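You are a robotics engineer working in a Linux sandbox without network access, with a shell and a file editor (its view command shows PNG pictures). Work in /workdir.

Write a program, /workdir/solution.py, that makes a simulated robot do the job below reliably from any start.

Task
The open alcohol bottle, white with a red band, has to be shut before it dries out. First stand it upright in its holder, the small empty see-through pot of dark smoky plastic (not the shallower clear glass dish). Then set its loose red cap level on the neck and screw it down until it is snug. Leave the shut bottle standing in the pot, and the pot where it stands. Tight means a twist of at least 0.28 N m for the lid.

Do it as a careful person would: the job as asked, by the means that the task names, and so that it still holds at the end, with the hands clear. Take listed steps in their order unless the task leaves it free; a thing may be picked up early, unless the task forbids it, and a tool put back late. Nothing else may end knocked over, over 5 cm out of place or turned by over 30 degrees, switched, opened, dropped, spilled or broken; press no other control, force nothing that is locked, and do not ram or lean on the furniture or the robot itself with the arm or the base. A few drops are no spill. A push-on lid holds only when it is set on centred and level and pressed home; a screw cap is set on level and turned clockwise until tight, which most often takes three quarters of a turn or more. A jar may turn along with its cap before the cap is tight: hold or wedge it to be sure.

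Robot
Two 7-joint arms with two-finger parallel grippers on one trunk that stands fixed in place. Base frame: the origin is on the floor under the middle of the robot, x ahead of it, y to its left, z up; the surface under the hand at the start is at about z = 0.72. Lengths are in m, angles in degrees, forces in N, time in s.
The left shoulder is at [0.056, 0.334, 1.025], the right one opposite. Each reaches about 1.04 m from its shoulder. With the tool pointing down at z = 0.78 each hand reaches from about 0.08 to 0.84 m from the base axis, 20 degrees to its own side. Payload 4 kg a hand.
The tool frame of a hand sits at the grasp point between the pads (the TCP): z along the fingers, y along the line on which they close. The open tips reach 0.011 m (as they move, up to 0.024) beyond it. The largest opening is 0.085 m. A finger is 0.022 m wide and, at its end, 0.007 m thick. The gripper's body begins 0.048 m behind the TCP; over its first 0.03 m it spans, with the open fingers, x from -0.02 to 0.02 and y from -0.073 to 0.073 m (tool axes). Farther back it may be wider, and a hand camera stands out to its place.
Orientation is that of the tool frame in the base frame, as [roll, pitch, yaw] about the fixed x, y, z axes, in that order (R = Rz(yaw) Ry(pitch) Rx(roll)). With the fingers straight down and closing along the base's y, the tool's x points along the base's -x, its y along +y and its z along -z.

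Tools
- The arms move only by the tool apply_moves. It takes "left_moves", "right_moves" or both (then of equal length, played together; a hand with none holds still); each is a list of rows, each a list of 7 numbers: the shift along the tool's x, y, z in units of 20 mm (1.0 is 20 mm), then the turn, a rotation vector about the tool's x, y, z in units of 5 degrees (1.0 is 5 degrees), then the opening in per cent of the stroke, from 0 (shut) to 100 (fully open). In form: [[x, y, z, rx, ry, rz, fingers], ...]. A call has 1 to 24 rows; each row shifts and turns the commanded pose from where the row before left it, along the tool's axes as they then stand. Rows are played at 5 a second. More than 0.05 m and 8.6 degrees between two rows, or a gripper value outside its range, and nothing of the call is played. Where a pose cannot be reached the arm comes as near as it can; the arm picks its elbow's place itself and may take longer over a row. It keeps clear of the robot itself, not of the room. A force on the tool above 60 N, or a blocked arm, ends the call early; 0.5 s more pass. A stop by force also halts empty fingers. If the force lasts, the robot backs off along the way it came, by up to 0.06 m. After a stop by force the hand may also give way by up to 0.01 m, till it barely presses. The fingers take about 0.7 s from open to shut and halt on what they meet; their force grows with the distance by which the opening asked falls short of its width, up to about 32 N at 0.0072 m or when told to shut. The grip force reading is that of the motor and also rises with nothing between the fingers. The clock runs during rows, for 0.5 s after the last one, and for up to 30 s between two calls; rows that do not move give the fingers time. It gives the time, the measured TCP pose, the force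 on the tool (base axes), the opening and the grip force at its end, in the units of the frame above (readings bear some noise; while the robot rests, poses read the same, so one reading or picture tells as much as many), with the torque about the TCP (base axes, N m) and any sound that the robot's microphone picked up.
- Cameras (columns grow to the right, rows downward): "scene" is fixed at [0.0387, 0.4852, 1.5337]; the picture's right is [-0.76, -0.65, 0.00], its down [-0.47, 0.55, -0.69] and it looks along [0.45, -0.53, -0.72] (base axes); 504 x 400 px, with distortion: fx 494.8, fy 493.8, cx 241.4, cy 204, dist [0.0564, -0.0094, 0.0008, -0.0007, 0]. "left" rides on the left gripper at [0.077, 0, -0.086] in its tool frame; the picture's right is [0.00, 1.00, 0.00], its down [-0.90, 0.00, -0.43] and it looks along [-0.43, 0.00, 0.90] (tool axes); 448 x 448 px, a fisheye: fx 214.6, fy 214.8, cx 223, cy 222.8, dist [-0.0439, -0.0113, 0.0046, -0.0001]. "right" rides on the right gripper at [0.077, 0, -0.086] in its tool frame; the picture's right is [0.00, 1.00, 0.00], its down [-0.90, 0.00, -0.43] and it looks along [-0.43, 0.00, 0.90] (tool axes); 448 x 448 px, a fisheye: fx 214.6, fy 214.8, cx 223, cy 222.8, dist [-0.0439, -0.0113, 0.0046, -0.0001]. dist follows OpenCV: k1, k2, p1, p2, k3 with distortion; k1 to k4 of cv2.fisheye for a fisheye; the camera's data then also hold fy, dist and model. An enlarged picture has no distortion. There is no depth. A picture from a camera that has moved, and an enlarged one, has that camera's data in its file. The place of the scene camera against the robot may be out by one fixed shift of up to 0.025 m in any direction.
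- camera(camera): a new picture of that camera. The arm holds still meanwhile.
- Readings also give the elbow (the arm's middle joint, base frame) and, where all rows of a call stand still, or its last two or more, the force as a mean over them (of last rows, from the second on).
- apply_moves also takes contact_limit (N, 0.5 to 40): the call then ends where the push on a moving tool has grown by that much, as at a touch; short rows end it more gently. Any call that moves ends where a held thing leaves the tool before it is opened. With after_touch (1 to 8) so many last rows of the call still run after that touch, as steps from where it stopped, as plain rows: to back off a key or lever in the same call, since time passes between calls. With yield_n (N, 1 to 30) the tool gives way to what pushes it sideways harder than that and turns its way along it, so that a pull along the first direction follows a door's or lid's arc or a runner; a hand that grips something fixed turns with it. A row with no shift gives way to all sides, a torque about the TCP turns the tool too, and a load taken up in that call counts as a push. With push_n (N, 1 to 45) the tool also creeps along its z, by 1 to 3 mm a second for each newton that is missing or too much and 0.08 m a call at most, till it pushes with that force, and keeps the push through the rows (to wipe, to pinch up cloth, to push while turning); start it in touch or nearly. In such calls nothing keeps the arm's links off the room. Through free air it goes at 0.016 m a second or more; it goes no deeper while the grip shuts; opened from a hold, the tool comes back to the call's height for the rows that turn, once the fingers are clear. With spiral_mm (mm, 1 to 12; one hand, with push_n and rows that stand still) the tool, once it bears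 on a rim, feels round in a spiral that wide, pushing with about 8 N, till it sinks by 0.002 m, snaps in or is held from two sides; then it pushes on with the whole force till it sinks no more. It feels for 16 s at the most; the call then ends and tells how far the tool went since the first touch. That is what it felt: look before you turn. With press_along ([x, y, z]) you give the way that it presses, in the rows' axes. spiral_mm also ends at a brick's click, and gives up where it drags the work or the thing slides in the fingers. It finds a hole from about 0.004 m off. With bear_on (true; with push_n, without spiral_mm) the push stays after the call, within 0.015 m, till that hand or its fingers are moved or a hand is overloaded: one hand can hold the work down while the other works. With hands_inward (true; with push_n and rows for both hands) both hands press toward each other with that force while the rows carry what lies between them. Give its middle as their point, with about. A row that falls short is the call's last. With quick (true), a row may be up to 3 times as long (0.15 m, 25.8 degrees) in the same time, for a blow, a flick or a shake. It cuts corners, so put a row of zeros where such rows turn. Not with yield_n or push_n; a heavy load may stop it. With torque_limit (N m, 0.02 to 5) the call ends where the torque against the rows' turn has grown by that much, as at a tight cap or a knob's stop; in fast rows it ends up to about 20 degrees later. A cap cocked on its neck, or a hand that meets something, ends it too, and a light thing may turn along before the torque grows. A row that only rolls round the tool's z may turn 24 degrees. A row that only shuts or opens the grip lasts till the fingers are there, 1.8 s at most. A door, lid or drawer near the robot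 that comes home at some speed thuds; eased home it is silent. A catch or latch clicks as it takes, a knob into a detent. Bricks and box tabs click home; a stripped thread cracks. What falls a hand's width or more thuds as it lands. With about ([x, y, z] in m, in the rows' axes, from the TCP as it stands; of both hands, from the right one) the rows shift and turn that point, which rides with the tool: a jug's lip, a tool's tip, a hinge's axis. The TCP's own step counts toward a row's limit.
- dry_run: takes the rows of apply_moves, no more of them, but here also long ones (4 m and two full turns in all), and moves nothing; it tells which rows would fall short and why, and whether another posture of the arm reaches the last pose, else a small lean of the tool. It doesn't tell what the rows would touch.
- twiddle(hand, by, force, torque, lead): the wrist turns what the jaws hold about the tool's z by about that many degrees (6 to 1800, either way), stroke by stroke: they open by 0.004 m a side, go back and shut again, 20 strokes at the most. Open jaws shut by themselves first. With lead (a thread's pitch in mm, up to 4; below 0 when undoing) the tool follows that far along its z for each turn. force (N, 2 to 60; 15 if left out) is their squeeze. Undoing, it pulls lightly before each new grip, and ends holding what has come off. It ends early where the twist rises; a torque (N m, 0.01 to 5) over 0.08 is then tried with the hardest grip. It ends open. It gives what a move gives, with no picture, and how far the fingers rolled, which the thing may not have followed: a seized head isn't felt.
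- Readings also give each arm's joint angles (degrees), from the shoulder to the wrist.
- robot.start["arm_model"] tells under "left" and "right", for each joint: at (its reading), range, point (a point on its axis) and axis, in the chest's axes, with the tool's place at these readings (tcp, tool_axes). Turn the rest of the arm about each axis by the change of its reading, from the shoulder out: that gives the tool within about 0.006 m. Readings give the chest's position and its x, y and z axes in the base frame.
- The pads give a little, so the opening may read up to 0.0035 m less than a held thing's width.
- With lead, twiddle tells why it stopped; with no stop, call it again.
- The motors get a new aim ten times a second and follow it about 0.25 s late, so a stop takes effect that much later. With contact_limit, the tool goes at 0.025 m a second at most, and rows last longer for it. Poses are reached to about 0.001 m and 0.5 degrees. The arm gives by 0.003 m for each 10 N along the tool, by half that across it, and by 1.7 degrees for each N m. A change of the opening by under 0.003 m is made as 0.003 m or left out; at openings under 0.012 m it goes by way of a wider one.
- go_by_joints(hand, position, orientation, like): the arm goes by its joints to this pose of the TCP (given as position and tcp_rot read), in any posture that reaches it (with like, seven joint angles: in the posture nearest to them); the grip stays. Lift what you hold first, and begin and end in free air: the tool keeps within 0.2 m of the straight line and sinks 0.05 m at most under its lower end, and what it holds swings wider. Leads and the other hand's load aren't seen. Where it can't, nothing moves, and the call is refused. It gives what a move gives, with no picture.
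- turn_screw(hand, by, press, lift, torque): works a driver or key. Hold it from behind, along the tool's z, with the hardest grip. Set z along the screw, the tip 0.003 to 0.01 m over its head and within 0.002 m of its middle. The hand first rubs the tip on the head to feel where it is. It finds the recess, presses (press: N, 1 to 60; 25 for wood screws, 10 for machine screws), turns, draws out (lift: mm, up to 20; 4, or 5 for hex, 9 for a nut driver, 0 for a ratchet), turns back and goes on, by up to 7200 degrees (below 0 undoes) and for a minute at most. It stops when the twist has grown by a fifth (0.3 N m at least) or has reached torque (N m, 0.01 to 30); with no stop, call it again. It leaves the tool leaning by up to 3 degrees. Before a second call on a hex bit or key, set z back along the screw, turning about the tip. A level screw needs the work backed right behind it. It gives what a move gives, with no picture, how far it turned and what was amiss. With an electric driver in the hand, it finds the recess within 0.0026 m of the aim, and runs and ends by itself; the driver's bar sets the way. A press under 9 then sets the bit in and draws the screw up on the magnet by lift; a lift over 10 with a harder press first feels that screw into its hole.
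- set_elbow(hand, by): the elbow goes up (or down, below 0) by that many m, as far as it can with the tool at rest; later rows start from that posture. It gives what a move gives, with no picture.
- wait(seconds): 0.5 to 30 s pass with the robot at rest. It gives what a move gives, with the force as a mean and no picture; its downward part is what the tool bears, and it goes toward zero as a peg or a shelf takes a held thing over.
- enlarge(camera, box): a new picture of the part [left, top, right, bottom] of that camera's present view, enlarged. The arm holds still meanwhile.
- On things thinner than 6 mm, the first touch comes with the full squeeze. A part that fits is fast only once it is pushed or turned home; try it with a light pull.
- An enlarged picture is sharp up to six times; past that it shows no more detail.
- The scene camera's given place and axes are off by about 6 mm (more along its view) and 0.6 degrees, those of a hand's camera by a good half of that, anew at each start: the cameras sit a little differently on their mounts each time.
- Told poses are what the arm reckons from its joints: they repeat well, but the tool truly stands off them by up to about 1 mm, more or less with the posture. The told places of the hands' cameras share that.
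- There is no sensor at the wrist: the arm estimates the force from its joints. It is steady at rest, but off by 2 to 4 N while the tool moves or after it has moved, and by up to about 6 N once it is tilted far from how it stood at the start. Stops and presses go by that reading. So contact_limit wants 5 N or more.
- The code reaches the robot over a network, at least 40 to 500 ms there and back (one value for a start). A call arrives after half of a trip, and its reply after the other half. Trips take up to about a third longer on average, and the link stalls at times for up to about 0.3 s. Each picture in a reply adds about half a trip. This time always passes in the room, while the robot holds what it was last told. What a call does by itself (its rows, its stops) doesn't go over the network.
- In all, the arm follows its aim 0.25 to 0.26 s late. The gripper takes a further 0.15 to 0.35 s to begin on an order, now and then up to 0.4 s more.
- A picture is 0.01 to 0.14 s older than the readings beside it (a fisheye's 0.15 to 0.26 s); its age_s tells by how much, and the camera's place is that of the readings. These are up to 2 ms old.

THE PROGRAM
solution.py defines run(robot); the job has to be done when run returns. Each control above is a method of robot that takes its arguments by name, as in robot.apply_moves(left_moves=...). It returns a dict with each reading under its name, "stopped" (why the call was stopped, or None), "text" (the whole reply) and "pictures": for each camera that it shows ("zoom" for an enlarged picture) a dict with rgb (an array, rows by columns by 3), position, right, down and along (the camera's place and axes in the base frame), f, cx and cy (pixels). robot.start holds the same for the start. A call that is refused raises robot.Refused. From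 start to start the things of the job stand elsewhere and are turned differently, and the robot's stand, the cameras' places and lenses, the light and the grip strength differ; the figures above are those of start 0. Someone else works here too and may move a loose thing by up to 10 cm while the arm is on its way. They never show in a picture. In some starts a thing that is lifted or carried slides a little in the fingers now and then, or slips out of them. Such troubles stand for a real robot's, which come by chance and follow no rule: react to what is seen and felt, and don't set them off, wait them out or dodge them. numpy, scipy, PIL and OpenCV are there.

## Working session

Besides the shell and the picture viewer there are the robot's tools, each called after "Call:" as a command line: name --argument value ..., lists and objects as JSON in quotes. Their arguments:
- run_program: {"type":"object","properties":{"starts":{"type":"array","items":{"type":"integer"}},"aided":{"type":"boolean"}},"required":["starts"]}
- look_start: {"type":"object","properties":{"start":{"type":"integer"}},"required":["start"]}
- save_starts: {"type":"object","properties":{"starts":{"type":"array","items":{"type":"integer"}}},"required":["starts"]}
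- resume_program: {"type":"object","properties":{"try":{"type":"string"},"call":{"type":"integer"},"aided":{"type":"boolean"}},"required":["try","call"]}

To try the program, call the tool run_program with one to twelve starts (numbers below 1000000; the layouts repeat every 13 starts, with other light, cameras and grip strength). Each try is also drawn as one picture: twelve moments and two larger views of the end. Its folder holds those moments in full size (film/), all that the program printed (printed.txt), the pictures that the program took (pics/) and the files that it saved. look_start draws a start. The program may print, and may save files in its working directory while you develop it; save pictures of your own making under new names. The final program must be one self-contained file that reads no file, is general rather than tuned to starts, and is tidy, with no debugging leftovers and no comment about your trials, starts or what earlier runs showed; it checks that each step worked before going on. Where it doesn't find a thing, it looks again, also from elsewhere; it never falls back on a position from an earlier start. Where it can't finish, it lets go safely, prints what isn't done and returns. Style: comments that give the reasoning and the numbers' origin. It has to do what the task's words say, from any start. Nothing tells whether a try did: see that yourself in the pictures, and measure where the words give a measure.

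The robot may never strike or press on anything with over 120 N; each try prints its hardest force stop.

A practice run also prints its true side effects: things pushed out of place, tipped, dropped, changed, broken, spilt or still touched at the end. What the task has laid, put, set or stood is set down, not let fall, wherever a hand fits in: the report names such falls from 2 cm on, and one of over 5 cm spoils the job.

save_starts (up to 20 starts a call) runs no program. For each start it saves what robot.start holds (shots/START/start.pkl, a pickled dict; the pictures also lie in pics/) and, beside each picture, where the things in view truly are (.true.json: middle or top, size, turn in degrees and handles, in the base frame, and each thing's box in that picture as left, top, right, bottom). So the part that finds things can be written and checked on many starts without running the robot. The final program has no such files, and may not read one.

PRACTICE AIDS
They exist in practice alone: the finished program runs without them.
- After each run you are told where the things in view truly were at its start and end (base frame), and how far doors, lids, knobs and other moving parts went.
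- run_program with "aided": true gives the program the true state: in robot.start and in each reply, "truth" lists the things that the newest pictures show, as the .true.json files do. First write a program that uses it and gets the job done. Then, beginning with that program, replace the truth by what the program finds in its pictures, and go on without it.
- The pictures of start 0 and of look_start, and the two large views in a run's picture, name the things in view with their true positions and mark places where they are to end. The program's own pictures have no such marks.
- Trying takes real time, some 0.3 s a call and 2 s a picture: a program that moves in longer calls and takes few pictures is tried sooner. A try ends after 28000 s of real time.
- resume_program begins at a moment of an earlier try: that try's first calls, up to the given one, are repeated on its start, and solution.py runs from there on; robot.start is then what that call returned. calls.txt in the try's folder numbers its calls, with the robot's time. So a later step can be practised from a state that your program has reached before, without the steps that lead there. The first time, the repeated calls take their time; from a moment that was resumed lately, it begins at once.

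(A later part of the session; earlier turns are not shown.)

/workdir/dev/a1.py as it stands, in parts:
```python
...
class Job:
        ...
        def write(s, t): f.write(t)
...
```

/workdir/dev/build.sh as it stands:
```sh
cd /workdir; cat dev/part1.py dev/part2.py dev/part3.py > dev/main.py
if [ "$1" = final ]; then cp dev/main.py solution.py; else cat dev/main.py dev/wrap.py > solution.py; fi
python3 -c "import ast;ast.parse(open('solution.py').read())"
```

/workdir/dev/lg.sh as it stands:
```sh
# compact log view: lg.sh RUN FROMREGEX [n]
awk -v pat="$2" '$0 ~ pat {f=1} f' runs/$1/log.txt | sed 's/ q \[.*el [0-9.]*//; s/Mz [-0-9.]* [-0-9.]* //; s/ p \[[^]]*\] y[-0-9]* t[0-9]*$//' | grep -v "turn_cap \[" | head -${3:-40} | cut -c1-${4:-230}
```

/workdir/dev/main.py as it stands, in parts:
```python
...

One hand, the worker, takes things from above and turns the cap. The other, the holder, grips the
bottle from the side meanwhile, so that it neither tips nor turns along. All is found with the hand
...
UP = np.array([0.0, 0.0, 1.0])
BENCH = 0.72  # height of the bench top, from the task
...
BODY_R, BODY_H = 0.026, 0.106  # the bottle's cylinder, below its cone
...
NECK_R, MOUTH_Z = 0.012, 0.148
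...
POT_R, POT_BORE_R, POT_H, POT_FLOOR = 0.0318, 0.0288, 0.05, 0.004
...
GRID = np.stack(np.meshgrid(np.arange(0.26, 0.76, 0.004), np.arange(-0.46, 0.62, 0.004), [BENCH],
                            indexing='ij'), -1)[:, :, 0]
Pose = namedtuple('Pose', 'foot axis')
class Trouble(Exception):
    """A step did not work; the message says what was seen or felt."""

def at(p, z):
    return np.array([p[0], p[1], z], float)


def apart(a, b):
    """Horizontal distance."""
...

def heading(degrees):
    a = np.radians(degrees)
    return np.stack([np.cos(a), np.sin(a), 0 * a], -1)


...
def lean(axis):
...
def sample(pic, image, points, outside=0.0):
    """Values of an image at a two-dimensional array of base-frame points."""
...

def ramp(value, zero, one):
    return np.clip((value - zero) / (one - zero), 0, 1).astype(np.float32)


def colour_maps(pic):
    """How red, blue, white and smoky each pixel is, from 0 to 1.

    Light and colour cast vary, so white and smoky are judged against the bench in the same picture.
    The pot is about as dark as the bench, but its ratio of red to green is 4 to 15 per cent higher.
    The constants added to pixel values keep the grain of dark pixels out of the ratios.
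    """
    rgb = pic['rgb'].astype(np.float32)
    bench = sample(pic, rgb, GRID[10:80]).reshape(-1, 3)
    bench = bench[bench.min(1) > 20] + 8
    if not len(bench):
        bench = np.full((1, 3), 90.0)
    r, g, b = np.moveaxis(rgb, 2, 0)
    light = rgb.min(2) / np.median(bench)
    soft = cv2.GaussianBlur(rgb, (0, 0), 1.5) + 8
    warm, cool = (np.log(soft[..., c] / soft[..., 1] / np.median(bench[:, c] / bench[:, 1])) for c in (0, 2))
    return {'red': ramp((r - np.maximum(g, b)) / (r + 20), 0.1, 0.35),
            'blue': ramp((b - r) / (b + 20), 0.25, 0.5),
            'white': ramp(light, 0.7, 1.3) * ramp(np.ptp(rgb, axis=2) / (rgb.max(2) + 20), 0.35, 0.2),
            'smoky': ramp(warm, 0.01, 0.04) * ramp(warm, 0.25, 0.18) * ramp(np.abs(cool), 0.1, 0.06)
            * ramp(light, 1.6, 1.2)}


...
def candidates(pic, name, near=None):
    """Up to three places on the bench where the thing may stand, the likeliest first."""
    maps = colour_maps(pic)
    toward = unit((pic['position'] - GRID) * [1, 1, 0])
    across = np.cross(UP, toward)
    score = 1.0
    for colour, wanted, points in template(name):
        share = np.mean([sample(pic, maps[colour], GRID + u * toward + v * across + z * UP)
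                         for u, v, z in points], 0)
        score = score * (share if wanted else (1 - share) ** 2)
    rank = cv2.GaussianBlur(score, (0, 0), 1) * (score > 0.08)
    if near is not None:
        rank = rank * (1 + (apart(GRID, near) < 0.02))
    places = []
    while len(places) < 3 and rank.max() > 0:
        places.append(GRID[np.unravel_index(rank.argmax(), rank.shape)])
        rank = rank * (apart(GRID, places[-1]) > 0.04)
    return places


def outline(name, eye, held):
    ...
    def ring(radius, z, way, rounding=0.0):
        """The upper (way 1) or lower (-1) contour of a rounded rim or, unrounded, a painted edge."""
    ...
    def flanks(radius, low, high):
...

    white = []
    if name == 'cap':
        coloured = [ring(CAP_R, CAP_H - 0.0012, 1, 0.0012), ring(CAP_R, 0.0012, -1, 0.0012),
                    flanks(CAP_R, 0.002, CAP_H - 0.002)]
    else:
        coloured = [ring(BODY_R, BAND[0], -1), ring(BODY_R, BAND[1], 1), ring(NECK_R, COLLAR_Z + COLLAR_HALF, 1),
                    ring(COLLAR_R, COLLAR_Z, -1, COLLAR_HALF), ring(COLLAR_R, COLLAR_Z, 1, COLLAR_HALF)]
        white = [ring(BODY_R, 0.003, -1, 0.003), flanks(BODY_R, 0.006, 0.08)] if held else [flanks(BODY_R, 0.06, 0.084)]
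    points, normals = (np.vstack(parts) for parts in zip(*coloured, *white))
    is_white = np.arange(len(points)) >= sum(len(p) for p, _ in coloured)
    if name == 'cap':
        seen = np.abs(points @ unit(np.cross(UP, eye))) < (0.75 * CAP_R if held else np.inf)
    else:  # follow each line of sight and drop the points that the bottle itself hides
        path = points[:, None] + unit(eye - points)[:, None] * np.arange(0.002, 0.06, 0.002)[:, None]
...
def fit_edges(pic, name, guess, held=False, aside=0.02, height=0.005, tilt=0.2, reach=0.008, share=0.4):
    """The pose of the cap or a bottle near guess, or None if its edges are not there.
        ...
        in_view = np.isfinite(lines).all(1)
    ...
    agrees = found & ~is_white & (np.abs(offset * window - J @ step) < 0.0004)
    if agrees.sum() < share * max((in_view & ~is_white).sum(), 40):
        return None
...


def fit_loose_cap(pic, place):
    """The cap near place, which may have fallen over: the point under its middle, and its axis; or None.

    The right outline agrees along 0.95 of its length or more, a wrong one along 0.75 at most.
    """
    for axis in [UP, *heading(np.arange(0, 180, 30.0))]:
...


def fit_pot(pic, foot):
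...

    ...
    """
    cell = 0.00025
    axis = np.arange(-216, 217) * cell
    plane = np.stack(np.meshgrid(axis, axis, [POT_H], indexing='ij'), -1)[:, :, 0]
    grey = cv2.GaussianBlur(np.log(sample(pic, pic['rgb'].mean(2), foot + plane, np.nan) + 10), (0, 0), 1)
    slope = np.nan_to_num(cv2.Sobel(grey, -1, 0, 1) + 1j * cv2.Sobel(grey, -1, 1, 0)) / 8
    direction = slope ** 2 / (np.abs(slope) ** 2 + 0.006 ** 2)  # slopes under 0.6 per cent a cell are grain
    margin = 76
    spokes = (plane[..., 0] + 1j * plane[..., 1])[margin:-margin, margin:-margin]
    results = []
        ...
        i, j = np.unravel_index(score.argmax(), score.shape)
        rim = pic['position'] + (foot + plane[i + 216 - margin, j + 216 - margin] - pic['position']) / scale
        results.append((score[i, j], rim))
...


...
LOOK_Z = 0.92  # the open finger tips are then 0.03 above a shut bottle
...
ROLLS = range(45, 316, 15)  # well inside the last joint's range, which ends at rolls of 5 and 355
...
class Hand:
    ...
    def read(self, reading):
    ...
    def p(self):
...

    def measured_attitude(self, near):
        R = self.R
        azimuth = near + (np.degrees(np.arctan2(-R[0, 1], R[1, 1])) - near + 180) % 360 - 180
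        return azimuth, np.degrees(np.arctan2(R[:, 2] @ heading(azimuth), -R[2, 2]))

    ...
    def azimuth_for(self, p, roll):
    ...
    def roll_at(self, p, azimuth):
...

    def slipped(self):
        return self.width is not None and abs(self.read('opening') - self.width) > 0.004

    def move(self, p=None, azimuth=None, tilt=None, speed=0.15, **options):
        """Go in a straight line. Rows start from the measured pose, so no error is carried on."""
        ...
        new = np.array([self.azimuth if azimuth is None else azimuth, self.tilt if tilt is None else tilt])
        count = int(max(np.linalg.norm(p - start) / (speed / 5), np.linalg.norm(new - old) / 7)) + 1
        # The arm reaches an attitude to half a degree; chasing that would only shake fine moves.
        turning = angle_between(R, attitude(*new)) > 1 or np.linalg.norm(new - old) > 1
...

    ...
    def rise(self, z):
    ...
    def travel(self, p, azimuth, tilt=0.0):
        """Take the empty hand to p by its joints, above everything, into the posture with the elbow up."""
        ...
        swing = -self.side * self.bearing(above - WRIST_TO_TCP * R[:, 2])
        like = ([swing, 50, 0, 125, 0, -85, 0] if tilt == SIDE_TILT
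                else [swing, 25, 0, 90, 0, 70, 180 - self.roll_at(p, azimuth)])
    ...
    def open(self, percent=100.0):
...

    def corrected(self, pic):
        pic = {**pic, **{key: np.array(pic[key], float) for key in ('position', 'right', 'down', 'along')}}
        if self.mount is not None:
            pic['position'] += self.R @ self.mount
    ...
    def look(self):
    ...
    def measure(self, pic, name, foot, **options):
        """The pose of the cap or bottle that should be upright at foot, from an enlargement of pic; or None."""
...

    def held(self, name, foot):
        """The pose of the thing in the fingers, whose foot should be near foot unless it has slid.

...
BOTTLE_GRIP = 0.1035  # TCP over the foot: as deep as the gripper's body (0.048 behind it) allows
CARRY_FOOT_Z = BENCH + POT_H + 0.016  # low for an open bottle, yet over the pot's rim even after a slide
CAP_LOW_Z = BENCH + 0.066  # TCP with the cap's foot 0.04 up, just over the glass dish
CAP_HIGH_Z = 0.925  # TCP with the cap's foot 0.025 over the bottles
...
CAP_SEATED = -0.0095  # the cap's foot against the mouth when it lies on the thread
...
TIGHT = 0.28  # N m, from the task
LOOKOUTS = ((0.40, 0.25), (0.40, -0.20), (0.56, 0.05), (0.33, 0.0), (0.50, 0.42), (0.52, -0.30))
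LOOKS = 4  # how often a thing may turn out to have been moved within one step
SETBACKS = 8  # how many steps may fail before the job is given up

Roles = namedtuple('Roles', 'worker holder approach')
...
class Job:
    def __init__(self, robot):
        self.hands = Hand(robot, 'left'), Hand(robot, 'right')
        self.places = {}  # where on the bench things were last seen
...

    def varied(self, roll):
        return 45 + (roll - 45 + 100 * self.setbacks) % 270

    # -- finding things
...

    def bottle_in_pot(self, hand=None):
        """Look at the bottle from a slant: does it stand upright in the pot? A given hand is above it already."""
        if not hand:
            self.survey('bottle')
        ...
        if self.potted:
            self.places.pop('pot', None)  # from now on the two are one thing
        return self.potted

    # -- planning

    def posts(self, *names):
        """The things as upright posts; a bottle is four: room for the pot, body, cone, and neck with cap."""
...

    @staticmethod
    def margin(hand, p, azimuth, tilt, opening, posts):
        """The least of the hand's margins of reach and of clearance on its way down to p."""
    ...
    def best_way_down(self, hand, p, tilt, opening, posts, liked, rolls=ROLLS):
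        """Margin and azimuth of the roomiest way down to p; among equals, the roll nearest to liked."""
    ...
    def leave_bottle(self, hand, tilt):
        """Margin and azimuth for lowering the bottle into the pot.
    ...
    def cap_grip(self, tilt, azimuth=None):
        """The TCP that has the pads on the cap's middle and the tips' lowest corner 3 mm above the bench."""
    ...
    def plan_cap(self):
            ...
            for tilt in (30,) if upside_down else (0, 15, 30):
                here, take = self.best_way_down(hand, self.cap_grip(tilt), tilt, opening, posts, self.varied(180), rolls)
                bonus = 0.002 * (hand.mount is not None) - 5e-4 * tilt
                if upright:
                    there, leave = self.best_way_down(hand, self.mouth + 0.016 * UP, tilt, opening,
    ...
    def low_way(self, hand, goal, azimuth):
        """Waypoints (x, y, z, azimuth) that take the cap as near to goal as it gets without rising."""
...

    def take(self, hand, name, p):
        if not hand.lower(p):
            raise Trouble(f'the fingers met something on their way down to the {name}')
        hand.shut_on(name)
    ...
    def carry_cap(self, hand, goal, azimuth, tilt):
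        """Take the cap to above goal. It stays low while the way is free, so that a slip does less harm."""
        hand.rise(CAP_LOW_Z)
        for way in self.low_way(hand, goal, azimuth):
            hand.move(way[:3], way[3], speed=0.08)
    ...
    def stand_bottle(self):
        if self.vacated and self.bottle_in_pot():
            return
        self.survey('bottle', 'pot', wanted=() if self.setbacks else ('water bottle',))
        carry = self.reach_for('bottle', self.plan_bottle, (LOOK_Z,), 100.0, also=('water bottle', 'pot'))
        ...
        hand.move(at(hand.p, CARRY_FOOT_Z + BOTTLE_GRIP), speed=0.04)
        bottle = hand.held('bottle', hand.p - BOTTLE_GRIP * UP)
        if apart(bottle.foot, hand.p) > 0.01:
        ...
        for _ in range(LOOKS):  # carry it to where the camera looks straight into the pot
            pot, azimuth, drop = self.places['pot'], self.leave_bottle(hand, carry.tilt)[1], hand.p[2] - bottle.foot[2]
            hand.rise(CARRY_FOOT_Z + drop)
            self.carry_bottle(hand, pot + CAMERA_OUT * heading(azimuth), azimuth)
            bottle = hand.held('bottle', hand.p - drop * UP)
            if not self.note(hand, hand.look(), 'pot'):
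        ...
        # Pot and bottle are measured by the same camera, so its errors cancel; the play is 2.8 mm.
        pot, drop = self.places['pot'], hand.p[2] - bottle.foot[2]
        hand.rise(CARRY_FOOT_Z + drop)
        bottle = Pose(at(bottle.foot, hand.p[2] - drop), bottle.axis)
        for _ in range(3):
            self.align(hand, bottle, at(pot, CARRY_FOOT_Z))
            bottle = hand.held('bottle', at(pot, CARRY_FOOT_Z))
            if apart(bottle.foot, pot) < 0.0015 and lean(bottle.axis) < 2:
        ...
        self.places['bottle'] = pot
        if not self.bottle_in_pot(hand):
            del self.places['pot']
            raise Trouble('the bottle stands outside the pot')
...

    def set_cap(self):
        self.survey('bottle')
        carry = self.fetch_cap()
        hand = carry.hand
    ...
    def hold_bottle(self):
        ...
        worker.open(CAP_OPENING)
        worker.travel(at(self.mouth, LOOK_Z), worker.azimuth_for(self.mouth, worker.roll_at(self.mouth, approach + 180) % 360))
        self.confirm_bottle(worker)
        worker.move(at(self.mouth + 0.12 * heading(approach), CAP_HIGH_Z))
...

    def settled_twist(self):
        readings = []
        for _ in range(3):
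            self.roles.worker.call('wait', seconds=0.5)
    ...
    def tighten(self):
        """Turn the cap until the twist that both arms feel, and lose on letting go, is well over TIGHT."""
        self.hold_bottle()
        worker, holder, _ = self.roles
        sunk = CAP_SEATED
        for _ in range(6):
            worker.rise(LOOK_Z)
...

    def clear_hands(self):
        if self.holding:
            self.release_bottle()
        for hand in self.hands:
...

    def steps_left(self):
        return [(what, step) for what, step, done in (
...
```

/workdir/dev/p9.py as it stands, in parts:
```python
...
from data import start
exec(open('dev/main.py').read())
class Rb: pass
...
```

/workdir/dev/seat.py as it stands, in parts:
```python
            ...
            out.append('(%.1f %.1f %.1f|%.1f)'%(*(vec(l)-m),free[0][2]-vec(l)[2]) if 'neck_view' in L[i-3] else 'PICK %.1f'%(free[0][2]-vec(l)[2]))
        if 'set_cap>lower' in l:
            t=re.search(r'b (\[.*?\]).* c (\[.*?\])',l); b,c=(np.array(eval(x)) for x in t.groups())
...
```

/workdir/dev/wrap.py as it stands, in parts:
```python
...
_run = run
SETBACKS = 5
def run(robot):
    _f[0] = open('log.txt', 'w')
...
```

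```bash
cd /workdir; grep "fit_loose_cap\|plan_cap\|TROUBLE\|shut_on\|>open\|carry_cap\|>lower" runs/027_start5/log.txt | grep -v "None$" | sed 's/ q \[.*el [0-9.]*//; s/Mz [-0-9.]* [-0-9.]* //; s/ p \[[^]]*\] y[-0-9]* t[0-9]*$//; s/ F \[[^]]*\]//; s/ b \[[^]]*\] y[-0-9]* t[0-9]*//; s/set_cap>//' | cut -c1-190 | head -75
```

```text
 152.1    # fit_loose_cap  p004 [582.7, 338.1, 721.2] lean 89.9
 152.1    # plan_cap  p004 (-0.0251, left, 0, 310.9728, 217.1053, [383.0, -92.0, 720.0], -50)
 175.0    # plan_cap  p010 (-0.0215, left, 0, 310.9728, 217.1053, [383.0, -92.0, 720.0], -50)
 183.4    # fit_loose_cap  p012 [581.0, 334.8, 719.3] lean 90.3
 187.4    # fit_loose_cap  p016 [582.0, 335.0, 719.5] lean 90.4
 191.7 l fetch_cap>take>lower>move [0.5819, 0.3342, 0.7464] yaw 131.0 op 0.0509 0.0   c [0.583, 0.336, 0.735] y-139 t90
 193.8 l fetch_cap>take>shut_on [0.5818, 0.3343, 0.7463] yaw 131.0 op 0.0293 26.8   c [0.582, 0.335, 0.735] y-139 t90
 195.0 l fetch_cap>carry_cap>rise>move [0.582, 0.334, 0.7853] yaw 131.0 op 0.0293 26.4   c [0.582, 0.335, 0.774] y-139 t90
 196.6 l fetch_cap>carry_cap>move [0.5823, 0.284, 0.7861] yaw 131.0 op 0.0293 27.8   c [0.583, 0.284, 0.775] y-139 t90
 202.3 l fetch_cap>carry_cap>move [0.4044, -0.0497, 0.786] yaw 47.3 op 0.0293 27.4   c [0.405, -0.05, 0.774] y138 t90
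 203.7 l fetch_cap>carry_cap>move [0.383, -0.0918, 0.7863] yaw 36.9 op 0.0293 27.2   c [0.384, -0.092, 0.775] y127 t90
 205.9 l fetch_cap>carry_cap>rise>move [0.3826, -0.0903, 0.9248] yaw 37.0 op 0.0293 27.0   c [0.383, -0.09, 0.913] y127 t90
 206.9 l fetch_cap>carry_cap>move [0.3832, -0.0922, 0.9253] yaw 37.0 op 0.0293 26.7   c [0.384, -0.092, 0.914] y127 t90
 209.3 l fetch_cap>carry_cap>move [0.3827, -0.0923, 0.9256] yaw 37.0 op 0.0293 26.7   c [0.39, -0.087, 0.919] y74 t140
 214.7 l fetch_cap>lower>move [0.3833, -0.0925, 0.8101] yaw 37.4 op 0.0 20.1 STOP stopped in row 24 (left hand): the held thing left the tool; the commanded  [('heard', 'thud')] c [0.397, -0
 214.7    !!! TROUBLE ('what the left hand held has slipped out of its grip',)
 216.3 l clear_hands>put_down>open [0.3832, -0.0925, 0.81] yaw 37.5 op 0.0516 0.1   c [0.397, -0.085, 0.728] y65 t180
 241.4    # fit_loose_cap  p030 [393.7, -86.8, 716.6] lean 180.0
 241.4    # plan_cap  p030 (-0.0132, left, 30, 233.3476, 222.0220, [470.0, -120.0, 720.0], -50)
 246.4    # plan_cap  p030 (-0.0132, left, 30, 233.3476, 222.0220, [470.0, -120.0, 720.0], -50)
 258.7    # fit_loose_cap  p032 [393.6, -86.0, 719.8] lean 180.0
 262.3    # fit_loose_cap  p035 [394.3, -86.2, 720.5] lean 180.0
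 266.6 l fetch_cap>take>lower>move [0.4008, -0.0797, 0.7476] yaw 53.2 op 0.0516 0.1   c [0.397, -0.085, 0.728] y65 t180
 268.0 l fetch_cap>take>shut_on [0.4004, -0.0798, 0.7475] yaw 53.2 op 0.0295 27.1   c [0.397, -0.086, 0.728] y65 t180
 269.2 l fetch_cap>carry_cap>rise>move [0.4, -0.0792, 0.7864] yaw 53.1 op 0.0295 16.6   c [0.396, -0.085, 0.767] y65 t180
 271.5 l fetch_cap>carry_cap>move [0.4706, -0.1191, 0.7858] yaw 42.5 op 0.0295 27.0   c [0.465, -0.124, 0.766] y54 t179
 273.7 l fetch_cap>carry_cap>rise>move [0.47, -0.1197, 0.9253] yaw 42.4 op 0.0295 26.7   c [0.465, -0.125, 0.906] y54 t180
 274.7 l fetch_cap>carry_cap>move [0.4706, -0.1195, 0.9249] yaw 42.5 op 0.0295 26.7   c [0.465, -0.125, 0.906] y54 t179
 276.5 l fetch_cap>carry_cap>move [0.4705, -0.1198, 0.9244] yaw 41.9 op 0.0 21.3 STOP stopped in row 6 (left hand): the held thing left the tool; the commanded p [('heard', 'thud')] c [0.425
 276.5    !!! TROUBLE ('what the left hand held has slipped out of its grip',)
 278.2 l clear_hands>put_down>open [0.4708, -0.12, 0.9244] yaw 42.0 op 0.0511 0.1   c [0.425, -0.081, 0.728] y97 t0
 279.8    # fit_loose_cap  p037 [422.0, -80.1, 716.9] lean 0.0
 279.8    # plan_cap  p037 (0.0319, left, 0, 56.0857, 51.1555, None, None)
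 279.8    # plan_cap  p037 (0.0319, left, 0, 56.0857, 51.1555, None, None)
 293.5    # fit_loose_cap  p039 [423.7, -80.3, 717.6] lean 0.0
 297.0    # fit_loose_cap  p042 [423.5, -80.2, 718.4] lean 0.0
 300.3 l fetch_cap>take>lower>move [0.4235, -0.0803, 0.779] yaw -123.6 op 0.0511 0.0 STOP stopped in row 8 (left hand): the force on the tool changed by as much as w  c [0.425, -0.081, 0.728
 302.5 l fetch_cap>take>lower>move [0.4235, -0.0803, 0.746] yaw -123.6 op 0.0511 0.0   c [0.425, -0.081, 0.728] y97 t0
 304.6 l fetch_cap>take>shut_on [0.424, -0.0804, 0.7465] yaw -124.0 op 0.0295 26.7   c [0.425, -0.08, 0.728] y97 t0
 306.8 l carry_cap>rise>move [0.4239, -0.0804, 0.7858] yaw -124.0 op 0.0295 26.7   c [0.425, -0.08, 0.767] y97 t0
 312.3 l carry_cap>move [0.4629, 0.2784, 0.7853] yaw -127.7 op 0.0295 27.2   c [0.464, 0.279, 0.767] y94 t0
 314.7 l carry_cap>rise>move [0.4626, 0.2785, 0.9262] yaw -127.7 op 0.0295 26.7   c [0.463, 0.279, 0.908] y94 t0
 316.9 l carry_cap>move [0.4753, 0.3796, 0.924] yaw -128.7 op 0.0295 27.1   c [0.476, 0.38, 0.905] y93 t0
 331.0 l lower>move [0.476, 0.3794, 0.8887] yaw -128.7 op 0.0295 27.1 STOP stopped in row 10 (left hand): the force on the tool changed by as much as   c [0.477, 0.38, 0.87] y93 t0
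 332.4 l open [0.476, 0.3794, 0.8887] yaw -128.7 op 0.0516 0.0   c [0.477, 0.38, 0.87] y93 t0
 363.0 r tighten>hold_bottle>lower>move [0.4538, 0.3332, 0.8971] yaw 67.3 op 0.0852 0.1   c [0.477, 0.38, 0.87] y93 t0
 367.8 r tighten>hold_bottle>lower>move [0.4542, 0.3336, 0.7992] yaw 67.2 op 0.0852 0.1   c [0.477, 0.38, 0.87] y93 t0
 372.7 r tighten>hold_bottle>shut_on [0.4726, 0.3756, 0.798] yaw 67.8 op 0.0504 25.0   c [0.475, 0.381, 0.87] y94 t0
 379.4 l tighten>lower>move [0.4724, 0.3806, 0.8853] yaw 160.7 op 0.0516 0.0   c [0.475, 0.381, 0.87] y94 t0
 381.5 l tighten>shut_on [0.4728, 0.3812, 0.8859] yaw 160.7 op 0.0295 26.4   c [0.475, 0.381, 0.87] y94 t0
 428.0 l tighten>open [0.4729, 0.3813, 0.8826] yaw -118.9 op 0.0516 0.1   c [0.475, 0.381, 0.868] y-177 t0
 447.4 l tighten>lower>move [0.4736, 0.3795, 0.8841] yaw 160.8 op 0.0516 0.1   c [0.475, 0.381, 0.868] y-177 t0
 449.3 l tighten>shut_on [0.474, 0.3801, 0.8845] yaw 160.8 op 0.0293 26.3   c [0.475, 0.38, 0.868] y-177 t0
 464.7 l tighten>open [0.4729, 0.3808, 0.8844] yaw 138.2 op 0.0511 0.0   c [0.474, 0.38, 0.868] y167 t0
 476.7 r clear_hands>release_bottle>open [0.4725, 0.3755, 0.7983] yaw 65.3 op 0.0852 0.0   c [0.474, 0.38, 0.867] y167 t0
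```

```bash
cd /workdir; cat > dev/q9.py <<'E'
import sys,glob,pickle,re,ast
src=open('dev/main.py').read().replace("    if agrees.sum() < share * max(","    global SH; SH=agrees.sum()/max((in_view & ~is_white).sum(), 40)\n    if agrees.sum() < share * max(")
exec(src)
out={True:[],False:[]}
for run in sys.argv[1:]:
    for l in open(run+'/log.txt'):
        if '# behind_smoke' in l:
            d=pickle.load(open(run+'/'+re.search(r'p\d\d\d',l)[0]+'.pkl','rb')); T=d['truth']; pic=d['pic']
            b=fit_edges(pic,'bottle',Pose(at(T['bottle']['centre'],BENCH),UP),share=.5)
            on='cap' in T and T['cap']['centre'][2]>.85
            for dz in (0,):
                g=b.foot+(MOUTH_Z-0.0095+dz)*UP
                c=fit_edges(pic,'cap',Pose(g,UP),aside=0.003,tilt=5.0,share=0)
                out[on].append((round(SH,2),*np.round((c.foot-g)*1e3,1).tolist(),round(lean(c.axis))))
for k in out: print(k,len(out[k]),sorted(out[k])[:4],sorted(out[k])[-4:], np.abs(np.array(out[k])).max(0))
E
python3 dev/q9.py runs/02[1-47]_* runs/026_* | sed 's/np.float64//g'
```

```text
True 30 [((0.78), -0.0, -0.0, -3.1, 0), ((0.79), 0.2, 0.3, -3.5, 0), ((0.82), -0.2, -0.0, -3.1, 1), ((0.82), -0.1, -0.3, -2.7, 0)] [((0.9), 0.1, 0.0, -3.2, 0), ((0.9), 0.1, 0.1, -3.2, 0), ((0.91), -0.0, 0.2, -3.4, 0), ((0.91), 0.1, 0.1, -3.3, 0)] [0.91 0.5  0.9  4.2  2.  ]
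False 31 [((0.38), -0.0, 0.8, -6.8, 2), ((0.38), 0.2, 0.4, -7.1, 3), ((0.39), -0.6, 0.7, -6.9, 2), ((0.39), -0.1, -0.7, -7.1, 2)] [((0.41), 0.7, 0.0, -7.2, 2), ((0.42), -0.0, 0.7, -7.1, 2), ((0.42), 0.3, -0.6, -7.2, 2), ((0.42), 0.4, -1.0, -6.9, 1)] [0.42 0.7  1.1  7.5  3.  ]
```

```bash
cd /workdir; python3 - <<'E'
def edit(path, pairs):
    s=open(path).read()
    for old,new in pairs:
        if isinstance(old,tuple):
            i=s.index(old[0]); j=s.index(old[1],i) if old[1] else len(s); s=s[:i]+new+s[j:]
        else:
            assert s.count(old)==1,(s.count(old),old); s=s.replace(old,new)
    open(path,'w').write(s)

edit('dev/part1.py',[
(('One hand, the worker,','"""\nfrom'),'''The bottle and then the cap are carried by whichever hand has the most room, and are steered into
place by sight. For the screwing, one hand, the holder, grips the bottle from the side so that it
cannot turn along, while the other, the worker, turns the cap from above. After any setback, and at
the end, a look at the bottle tells what is still to be done.

Things are found with the hand cameras: a colour template gives a rough place, and a fit of the
thing's edges in an enlarged picture confirms it and gives the exact one. Lengths are in m and angles
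in degrees. A thing's place is that of its foot, the middle of its underside.
'''),
("""        white = [ring(BODY_R, 0.003, -1, 0.003), flanks(BODY_R, 0.006, 0.08)] if held else [flanks(BODY_R, 0.06, 0.084)]
""","""        white = ([ring(BODY_R, 0.003, -1, 0.003), flanks(BODY_R, 0.006, 0.08)] if held
                 else [flanks(BODY_R, 0.06, 0.084)])
"""),
("""def at(p, z):
""",'''def at(p, z):
    """The point over or under p at height z."""
'''),
("""def heading(degrees):
""",'''def heading(degrees):
    """The horizontal direction at that angle from the base's x."""
'''),
("""def ramp(value, zero, one):
""",'''def ramp(value, zero, one):
    """A soft threshold, which goes from 0 to 1 as value goes from zero to one."""
'''),
("""    bench = sample(pic, rgb, GRID[10:80]).reshape(-1, 3)
""","""    bench = sample(pic, rgb, GRID[10:80]).reshape(-1, 3)  # x from 0.30 to 0.58, where it is mostly bare
"""),
("""    rank = cv2.GaussianBlur(score, (0, 0), 1) * (score > 0.08)
""","""    rank = cv2.GaussianBlur(score, (0, 0), 1) * (score > 0.08)  # a low bar, as the fit weeds out false ones
"""),
("""    \"\"\"The cap near place, which may have fallen over: the point under its middle, and its axis; or None.

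""","""    \"\"\"The cap near place, which may have fallen over: the point under its middle, and its axis; or None.

    The axis runs from the open end to the top, and the end that faces the camera tells which is which.
"""),
("""    cell = 0.00025
    axis = np.arange(-216, 217) * cell
    plane = np.stack(np.meshgrid(axis, axis, [POT_H], indexing='ij'), -1)[:, :, 0]
""","""    half, margin = 216, 76  # in cells of 0.25 mm: the pot may stand up to 19 mm from foot
    cells = np.arange(-half, half + 1) * 0.00025
    plane = np.stack(np.meshgrid(cells, cells, [POT_H], indexing='ij'), -1)[:, :, 0]
"""),
("    margin = 76\n",""),
("plane[i + 216 - margin, j + 216 - margin]","plane[i + half - margin, j + half - margin]"),
])

edit('dev/part2.py',[
(("\n    def held(self, name, foot):",None),'''
    def held_bottle(self, foot):
        """The pose of the bottle in the fingers, whose foot should be near foot unless it has slid down."""
        pic = self.look()
        for slide in (0.0, 0.012):  # one fit reaches 0.008 to either side
            pose = self.measure(pic, 'bottle', foot - slide * UP, held=True, height=0.01, tilt=5.0)
            if pose:
                return pose
        raise Trouble('the bottle is not seen in the fingers')
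'''),
("""    def measured_attitude(self, near):
""",'''    def measured_attitude(self, near):
        """Azimuth and tilt as read, with the azimuth unwrapped to lie closest to near."""
'''),
("""    def slipped(self):
""",'''    def slipped(self):
        """Whether the fingers have closed in on what they held, by more than the pads give."""
'''),
("""        count = int(max(np.linalg.norm(p - start) / (speed / 5), np.linalg.norm(new - old) / 7)) + 1
""","""        # Five rows are played in a second, and a row may turn by 8.6 degrees at most.
        count = int(max(np.linalg.norm(p - start) / (speed / 5), np.linalg.norm(new - old) / 7)) + 1
"""),
("""        like = ([swing, 50,""","""        # Joint angles with the arm in the vertical plane through shoulder and wrist.
        like = ([swing, 50,"""),
("""    def corrected(self, pic):
""",'''    def corrected(self, pic):
        """The picture's data as arrays, with the camera's place put right once its error is known."""
'''),
])

edit('dev/part3.py',[
("""SETBACKS = 8  # how many steps may fail before the job is given up
""","""ROUNDS = 12  # how often the job is taken up before it is given up; every slip costs a round
"""),
("""LOOKOUTS = (""","""# Hand places from which, between them, all of the bench within reach is seen from two sides.
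LOOKOUTS = ("""),
("""    def __init__(self, robot):
        self.hands""",'''    """What is known of the things and of the job's progress, and the steps that advance it."""

    def __init__(self, robot):
        self.hands'''),
("""    def varied(self, roll):
""",'''    def varied(self, roll):
        """The roll, shifted within ROLLS by 100 degrees for each setback."""
'''),
("""    def bottle_in_pot(self, hand=None):
        \"\"\"Look at the bottle from a slant: does it stand upright in the pot? A given hand is above it already.\"\"\"
""","""    def inspect(self, hand=None):
        \"\"\"See from a slant whether the bottle stands upright in the pot, and whether the cap is on its neck.

        A hand that is given is above the bottle already.
        \"\"\"
"""),
("""            self.places.pop('pot', None)  # from now on the two are one thing
        return self.potted
""","""            self.places.pop('pot', None)  # from now on the two are one thing
        # A cap agrees along 0.8 of its outline, the bare neck with its red collar along 0.4.
        seat = bottle.foot + (MOUTH_Z + CAP_SEATED) * UP
        self.capped = hand.measure(pic, 'cap', seat, aside=0.003, tilt=5.0, share=0.6) is not None
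        self.tight = self.tight and self.capped
"""),
("""    # -- planning
""","""    # -- planning: choices are rated by their margin in m, and preferences count as a few mm of it
"""),
("""                here, take = self.best_way_down(hand, self.cap_grip(tilt), tilt, opening, posts, self.varied(180), rolls)
""","""                here, take = self.best_way_down(hand, self.cap_grip(tilt), tilt, opening, posts,
                                                self.varied(180), rolls)
"""),
(("        hand.rise(CAP_LOW_Z)\n        for way in","    @staticmethod\n    def align"),"""        if hand.p[2] < CAP_LOW_Z + 0.01:
            hand.rise(CAP_LOW_Z)
            for way in self.low_way(hand, goal, azimuth):
                hand.move(way[:3], way[3], speed=0.08)
        if apart(hand.p, goal) > 0.005 or abs(hand.azimuth - azimuth) > 1:
            hand.rise(CAP_HIGH_Z)
            hand.move(at(goal, CAP_HIGH_Z), azimuth, speed=0.08)
        hand.move(tilt=tilt)

"""),
("""    def take(self, hand, name, p):
""",'''    def take(self, hand, name, p):
        """Go down to p and grip the thing there, remembering how, so that it can be put back."""
'''),
("""        if self.vacated and self.bottle_in_pot():
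            return
""",'''        """Take the bottle from above, carry it to the pot and lower it onto the pot's floor."""
'''),
("hand.held('bottle', hand.p - BOTTLE_GRIP * UP)","hand.held_bottle(hand.p - BOTTLE_GRIP * UP)"),
("hand.held('bottle', hand.p - drop * UP)","hand.held_bottle(hand.p - drop * UP)"),
("hand.held('bottle', at(pot, CARRY_FOOT_Z))","hand.held_bottle(at(pot, CARRY_FOOT_Z))"),
("""            pot, azimuth, drop = self.places['pot'], self.leave_bottle(hand, carry.tilt)[1], hand.p[2] - bottle.foot[2]
""","""            pot, drop = self.places['pot'], hand.p[2] - bottle.foot[2]
            _, azimuth = self.leave_bottle(hand, carry.tilt)
"""),
("""        if not self.bottle_in_pot(hand):
""","""        self.inspect(hand)
        if not self.potted:
"""),
("""    def set_cap(self):
""",'''    def set_cap(self):
        """Bring the cap to 5 mm over the mouth, centre it by sight, and lower it until it meets the thread."""
'''),
("""        worker.travel(at(self.mouth, LOOK_Z), worker.azimuth_for(self.mouth, worker.roll_at(self.mouth, approach + 180) % 360))
""","""        roll = worker.roll_at(self.mouth, approach + 180) % 360  # its camera is then on the side away from the holder
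        worker.travel(at(self.mouth, LOOK_Z), worker.azimuth_for(self.mouth, roll))
"""),
("""    def settled_twist(self):
""",'''    def settled_twist(self):
        """The twist at rest, averaged against the readings' noise."""
'''),
("""        \"\"\"Turn the cap until the twist that both arms feel, and lose on letting go, is well over TIGHT.\"\"\"
""","""        \"\"\"Turn the cap until the twist that both arms feel, and lose on letting go, is well over TIGHT.

        One stroke is enough for the usual three quarters of a turn; a cap that needs more is gripped anew.
        \"\"\"
"""),
("""    def clear_hands(self):
""",'''    def clear_hands(self):
        """Leave both hands empty and high above the bench."""
'''),
(("    def steps_left(self):",None),'''    # -- the whole job

    def steps_left(self):
        return {what: step for what, step, done in (
            ('standing the bottle in the pot', self.stand_bottle, self.potted),
            ('setting the cap on', self.set_cap, self.capped),
            ('screwing the cap tight', self.tighten, self.tight)) if not done}

    def take_up(self):
        """See how the job stands and do what is left of it; True if nothing was."""
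        self.clear_hands()
        if self.vacated:  # until a thing has been taken, all is still to do
            self.inspect()
        steps = self.steps_left()
        for step in steps.values():
            step()
        return not steps


def run(robot):
    job, troubles = Job(robot), (Trouble, robot.Refused)
    for _ in range(ROUNDS):
        try:
            if job.take_up():
                report = 'Done: the shut bottle stands in its pot.'
                break
        except troubles as trouble:
            print(f'Setback: {trouble}.')
            job.setbacks += 1
    else:
        report = 'Not done: ' + (', '.join(job.steps_left()) or 'the last look at the bottle') + '.'
    try:
        job.clear_hands()
    except troubles as trouble:
        print(f'The hands could not be taken clear: {trouble}.')
    print(report)
'''),
])
edit('dev/wrap.py',[("SETBACKS = 5\n","")])
E
sh dev/build.sh; awk 'length>120{print FILENAME": "FNR": "length}' dev/main.py
python3 - <<'E'
import ast,re,collections
s=open('/workdir/dev/main.py').read(); t=ast.parse(s)
use=collections.Counter(n.id for n in ast.walk(t) if isinstance(n,ast.Name) and isinstance(n.ctx,ast.Load))+collections.Counter(n.attr for n in ast.walk(t) if isinstance(n,ast.Attribute) and isinstance(n.ctx,ast.Load))
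for n in ast.walk(t):
    if isinstance(n,ast.FunctionDef):
        if not use[n.name]: print('unused def',n.name)
        loads={m.id for m in ast.walk(n) if isinstance(m,ast.Name) and isinstance(m.ctx,ast.Load)}
        for m in ast.walk(n):
            if isinstance(m,ast.Name) and isinstance(m.ctx,ast.Store) and m.id not in loads and m.id!='_': print('unused local',n.name,m.id)
        for a in n.args.args:
            if a.arg not in loads: print('unused arg',n.name,a.arg)
    if isinstance(n,ast.Name) and isinstance(n.ctx,ast.Store) and n.id.isupper() and not use[n.id]: print('unused const',n.id)
    if isinstance(n,ast.Attribute) and isinstance(n.ctx,ast.Store) and not use[n.attr]: print('unused attr',n.attr)
E
```

```text
unused def run
unused def __init__
unused def __init__
```

```bash
cd /workdir; sed -i 's/^# Hand places from which, between them, all of the bench within reach is seen from two sides./# Hand places to search from, spread over the part of the bench that is within reach./' dev/part3.py; sh dev/build.sh
```

```text
(no output)
```

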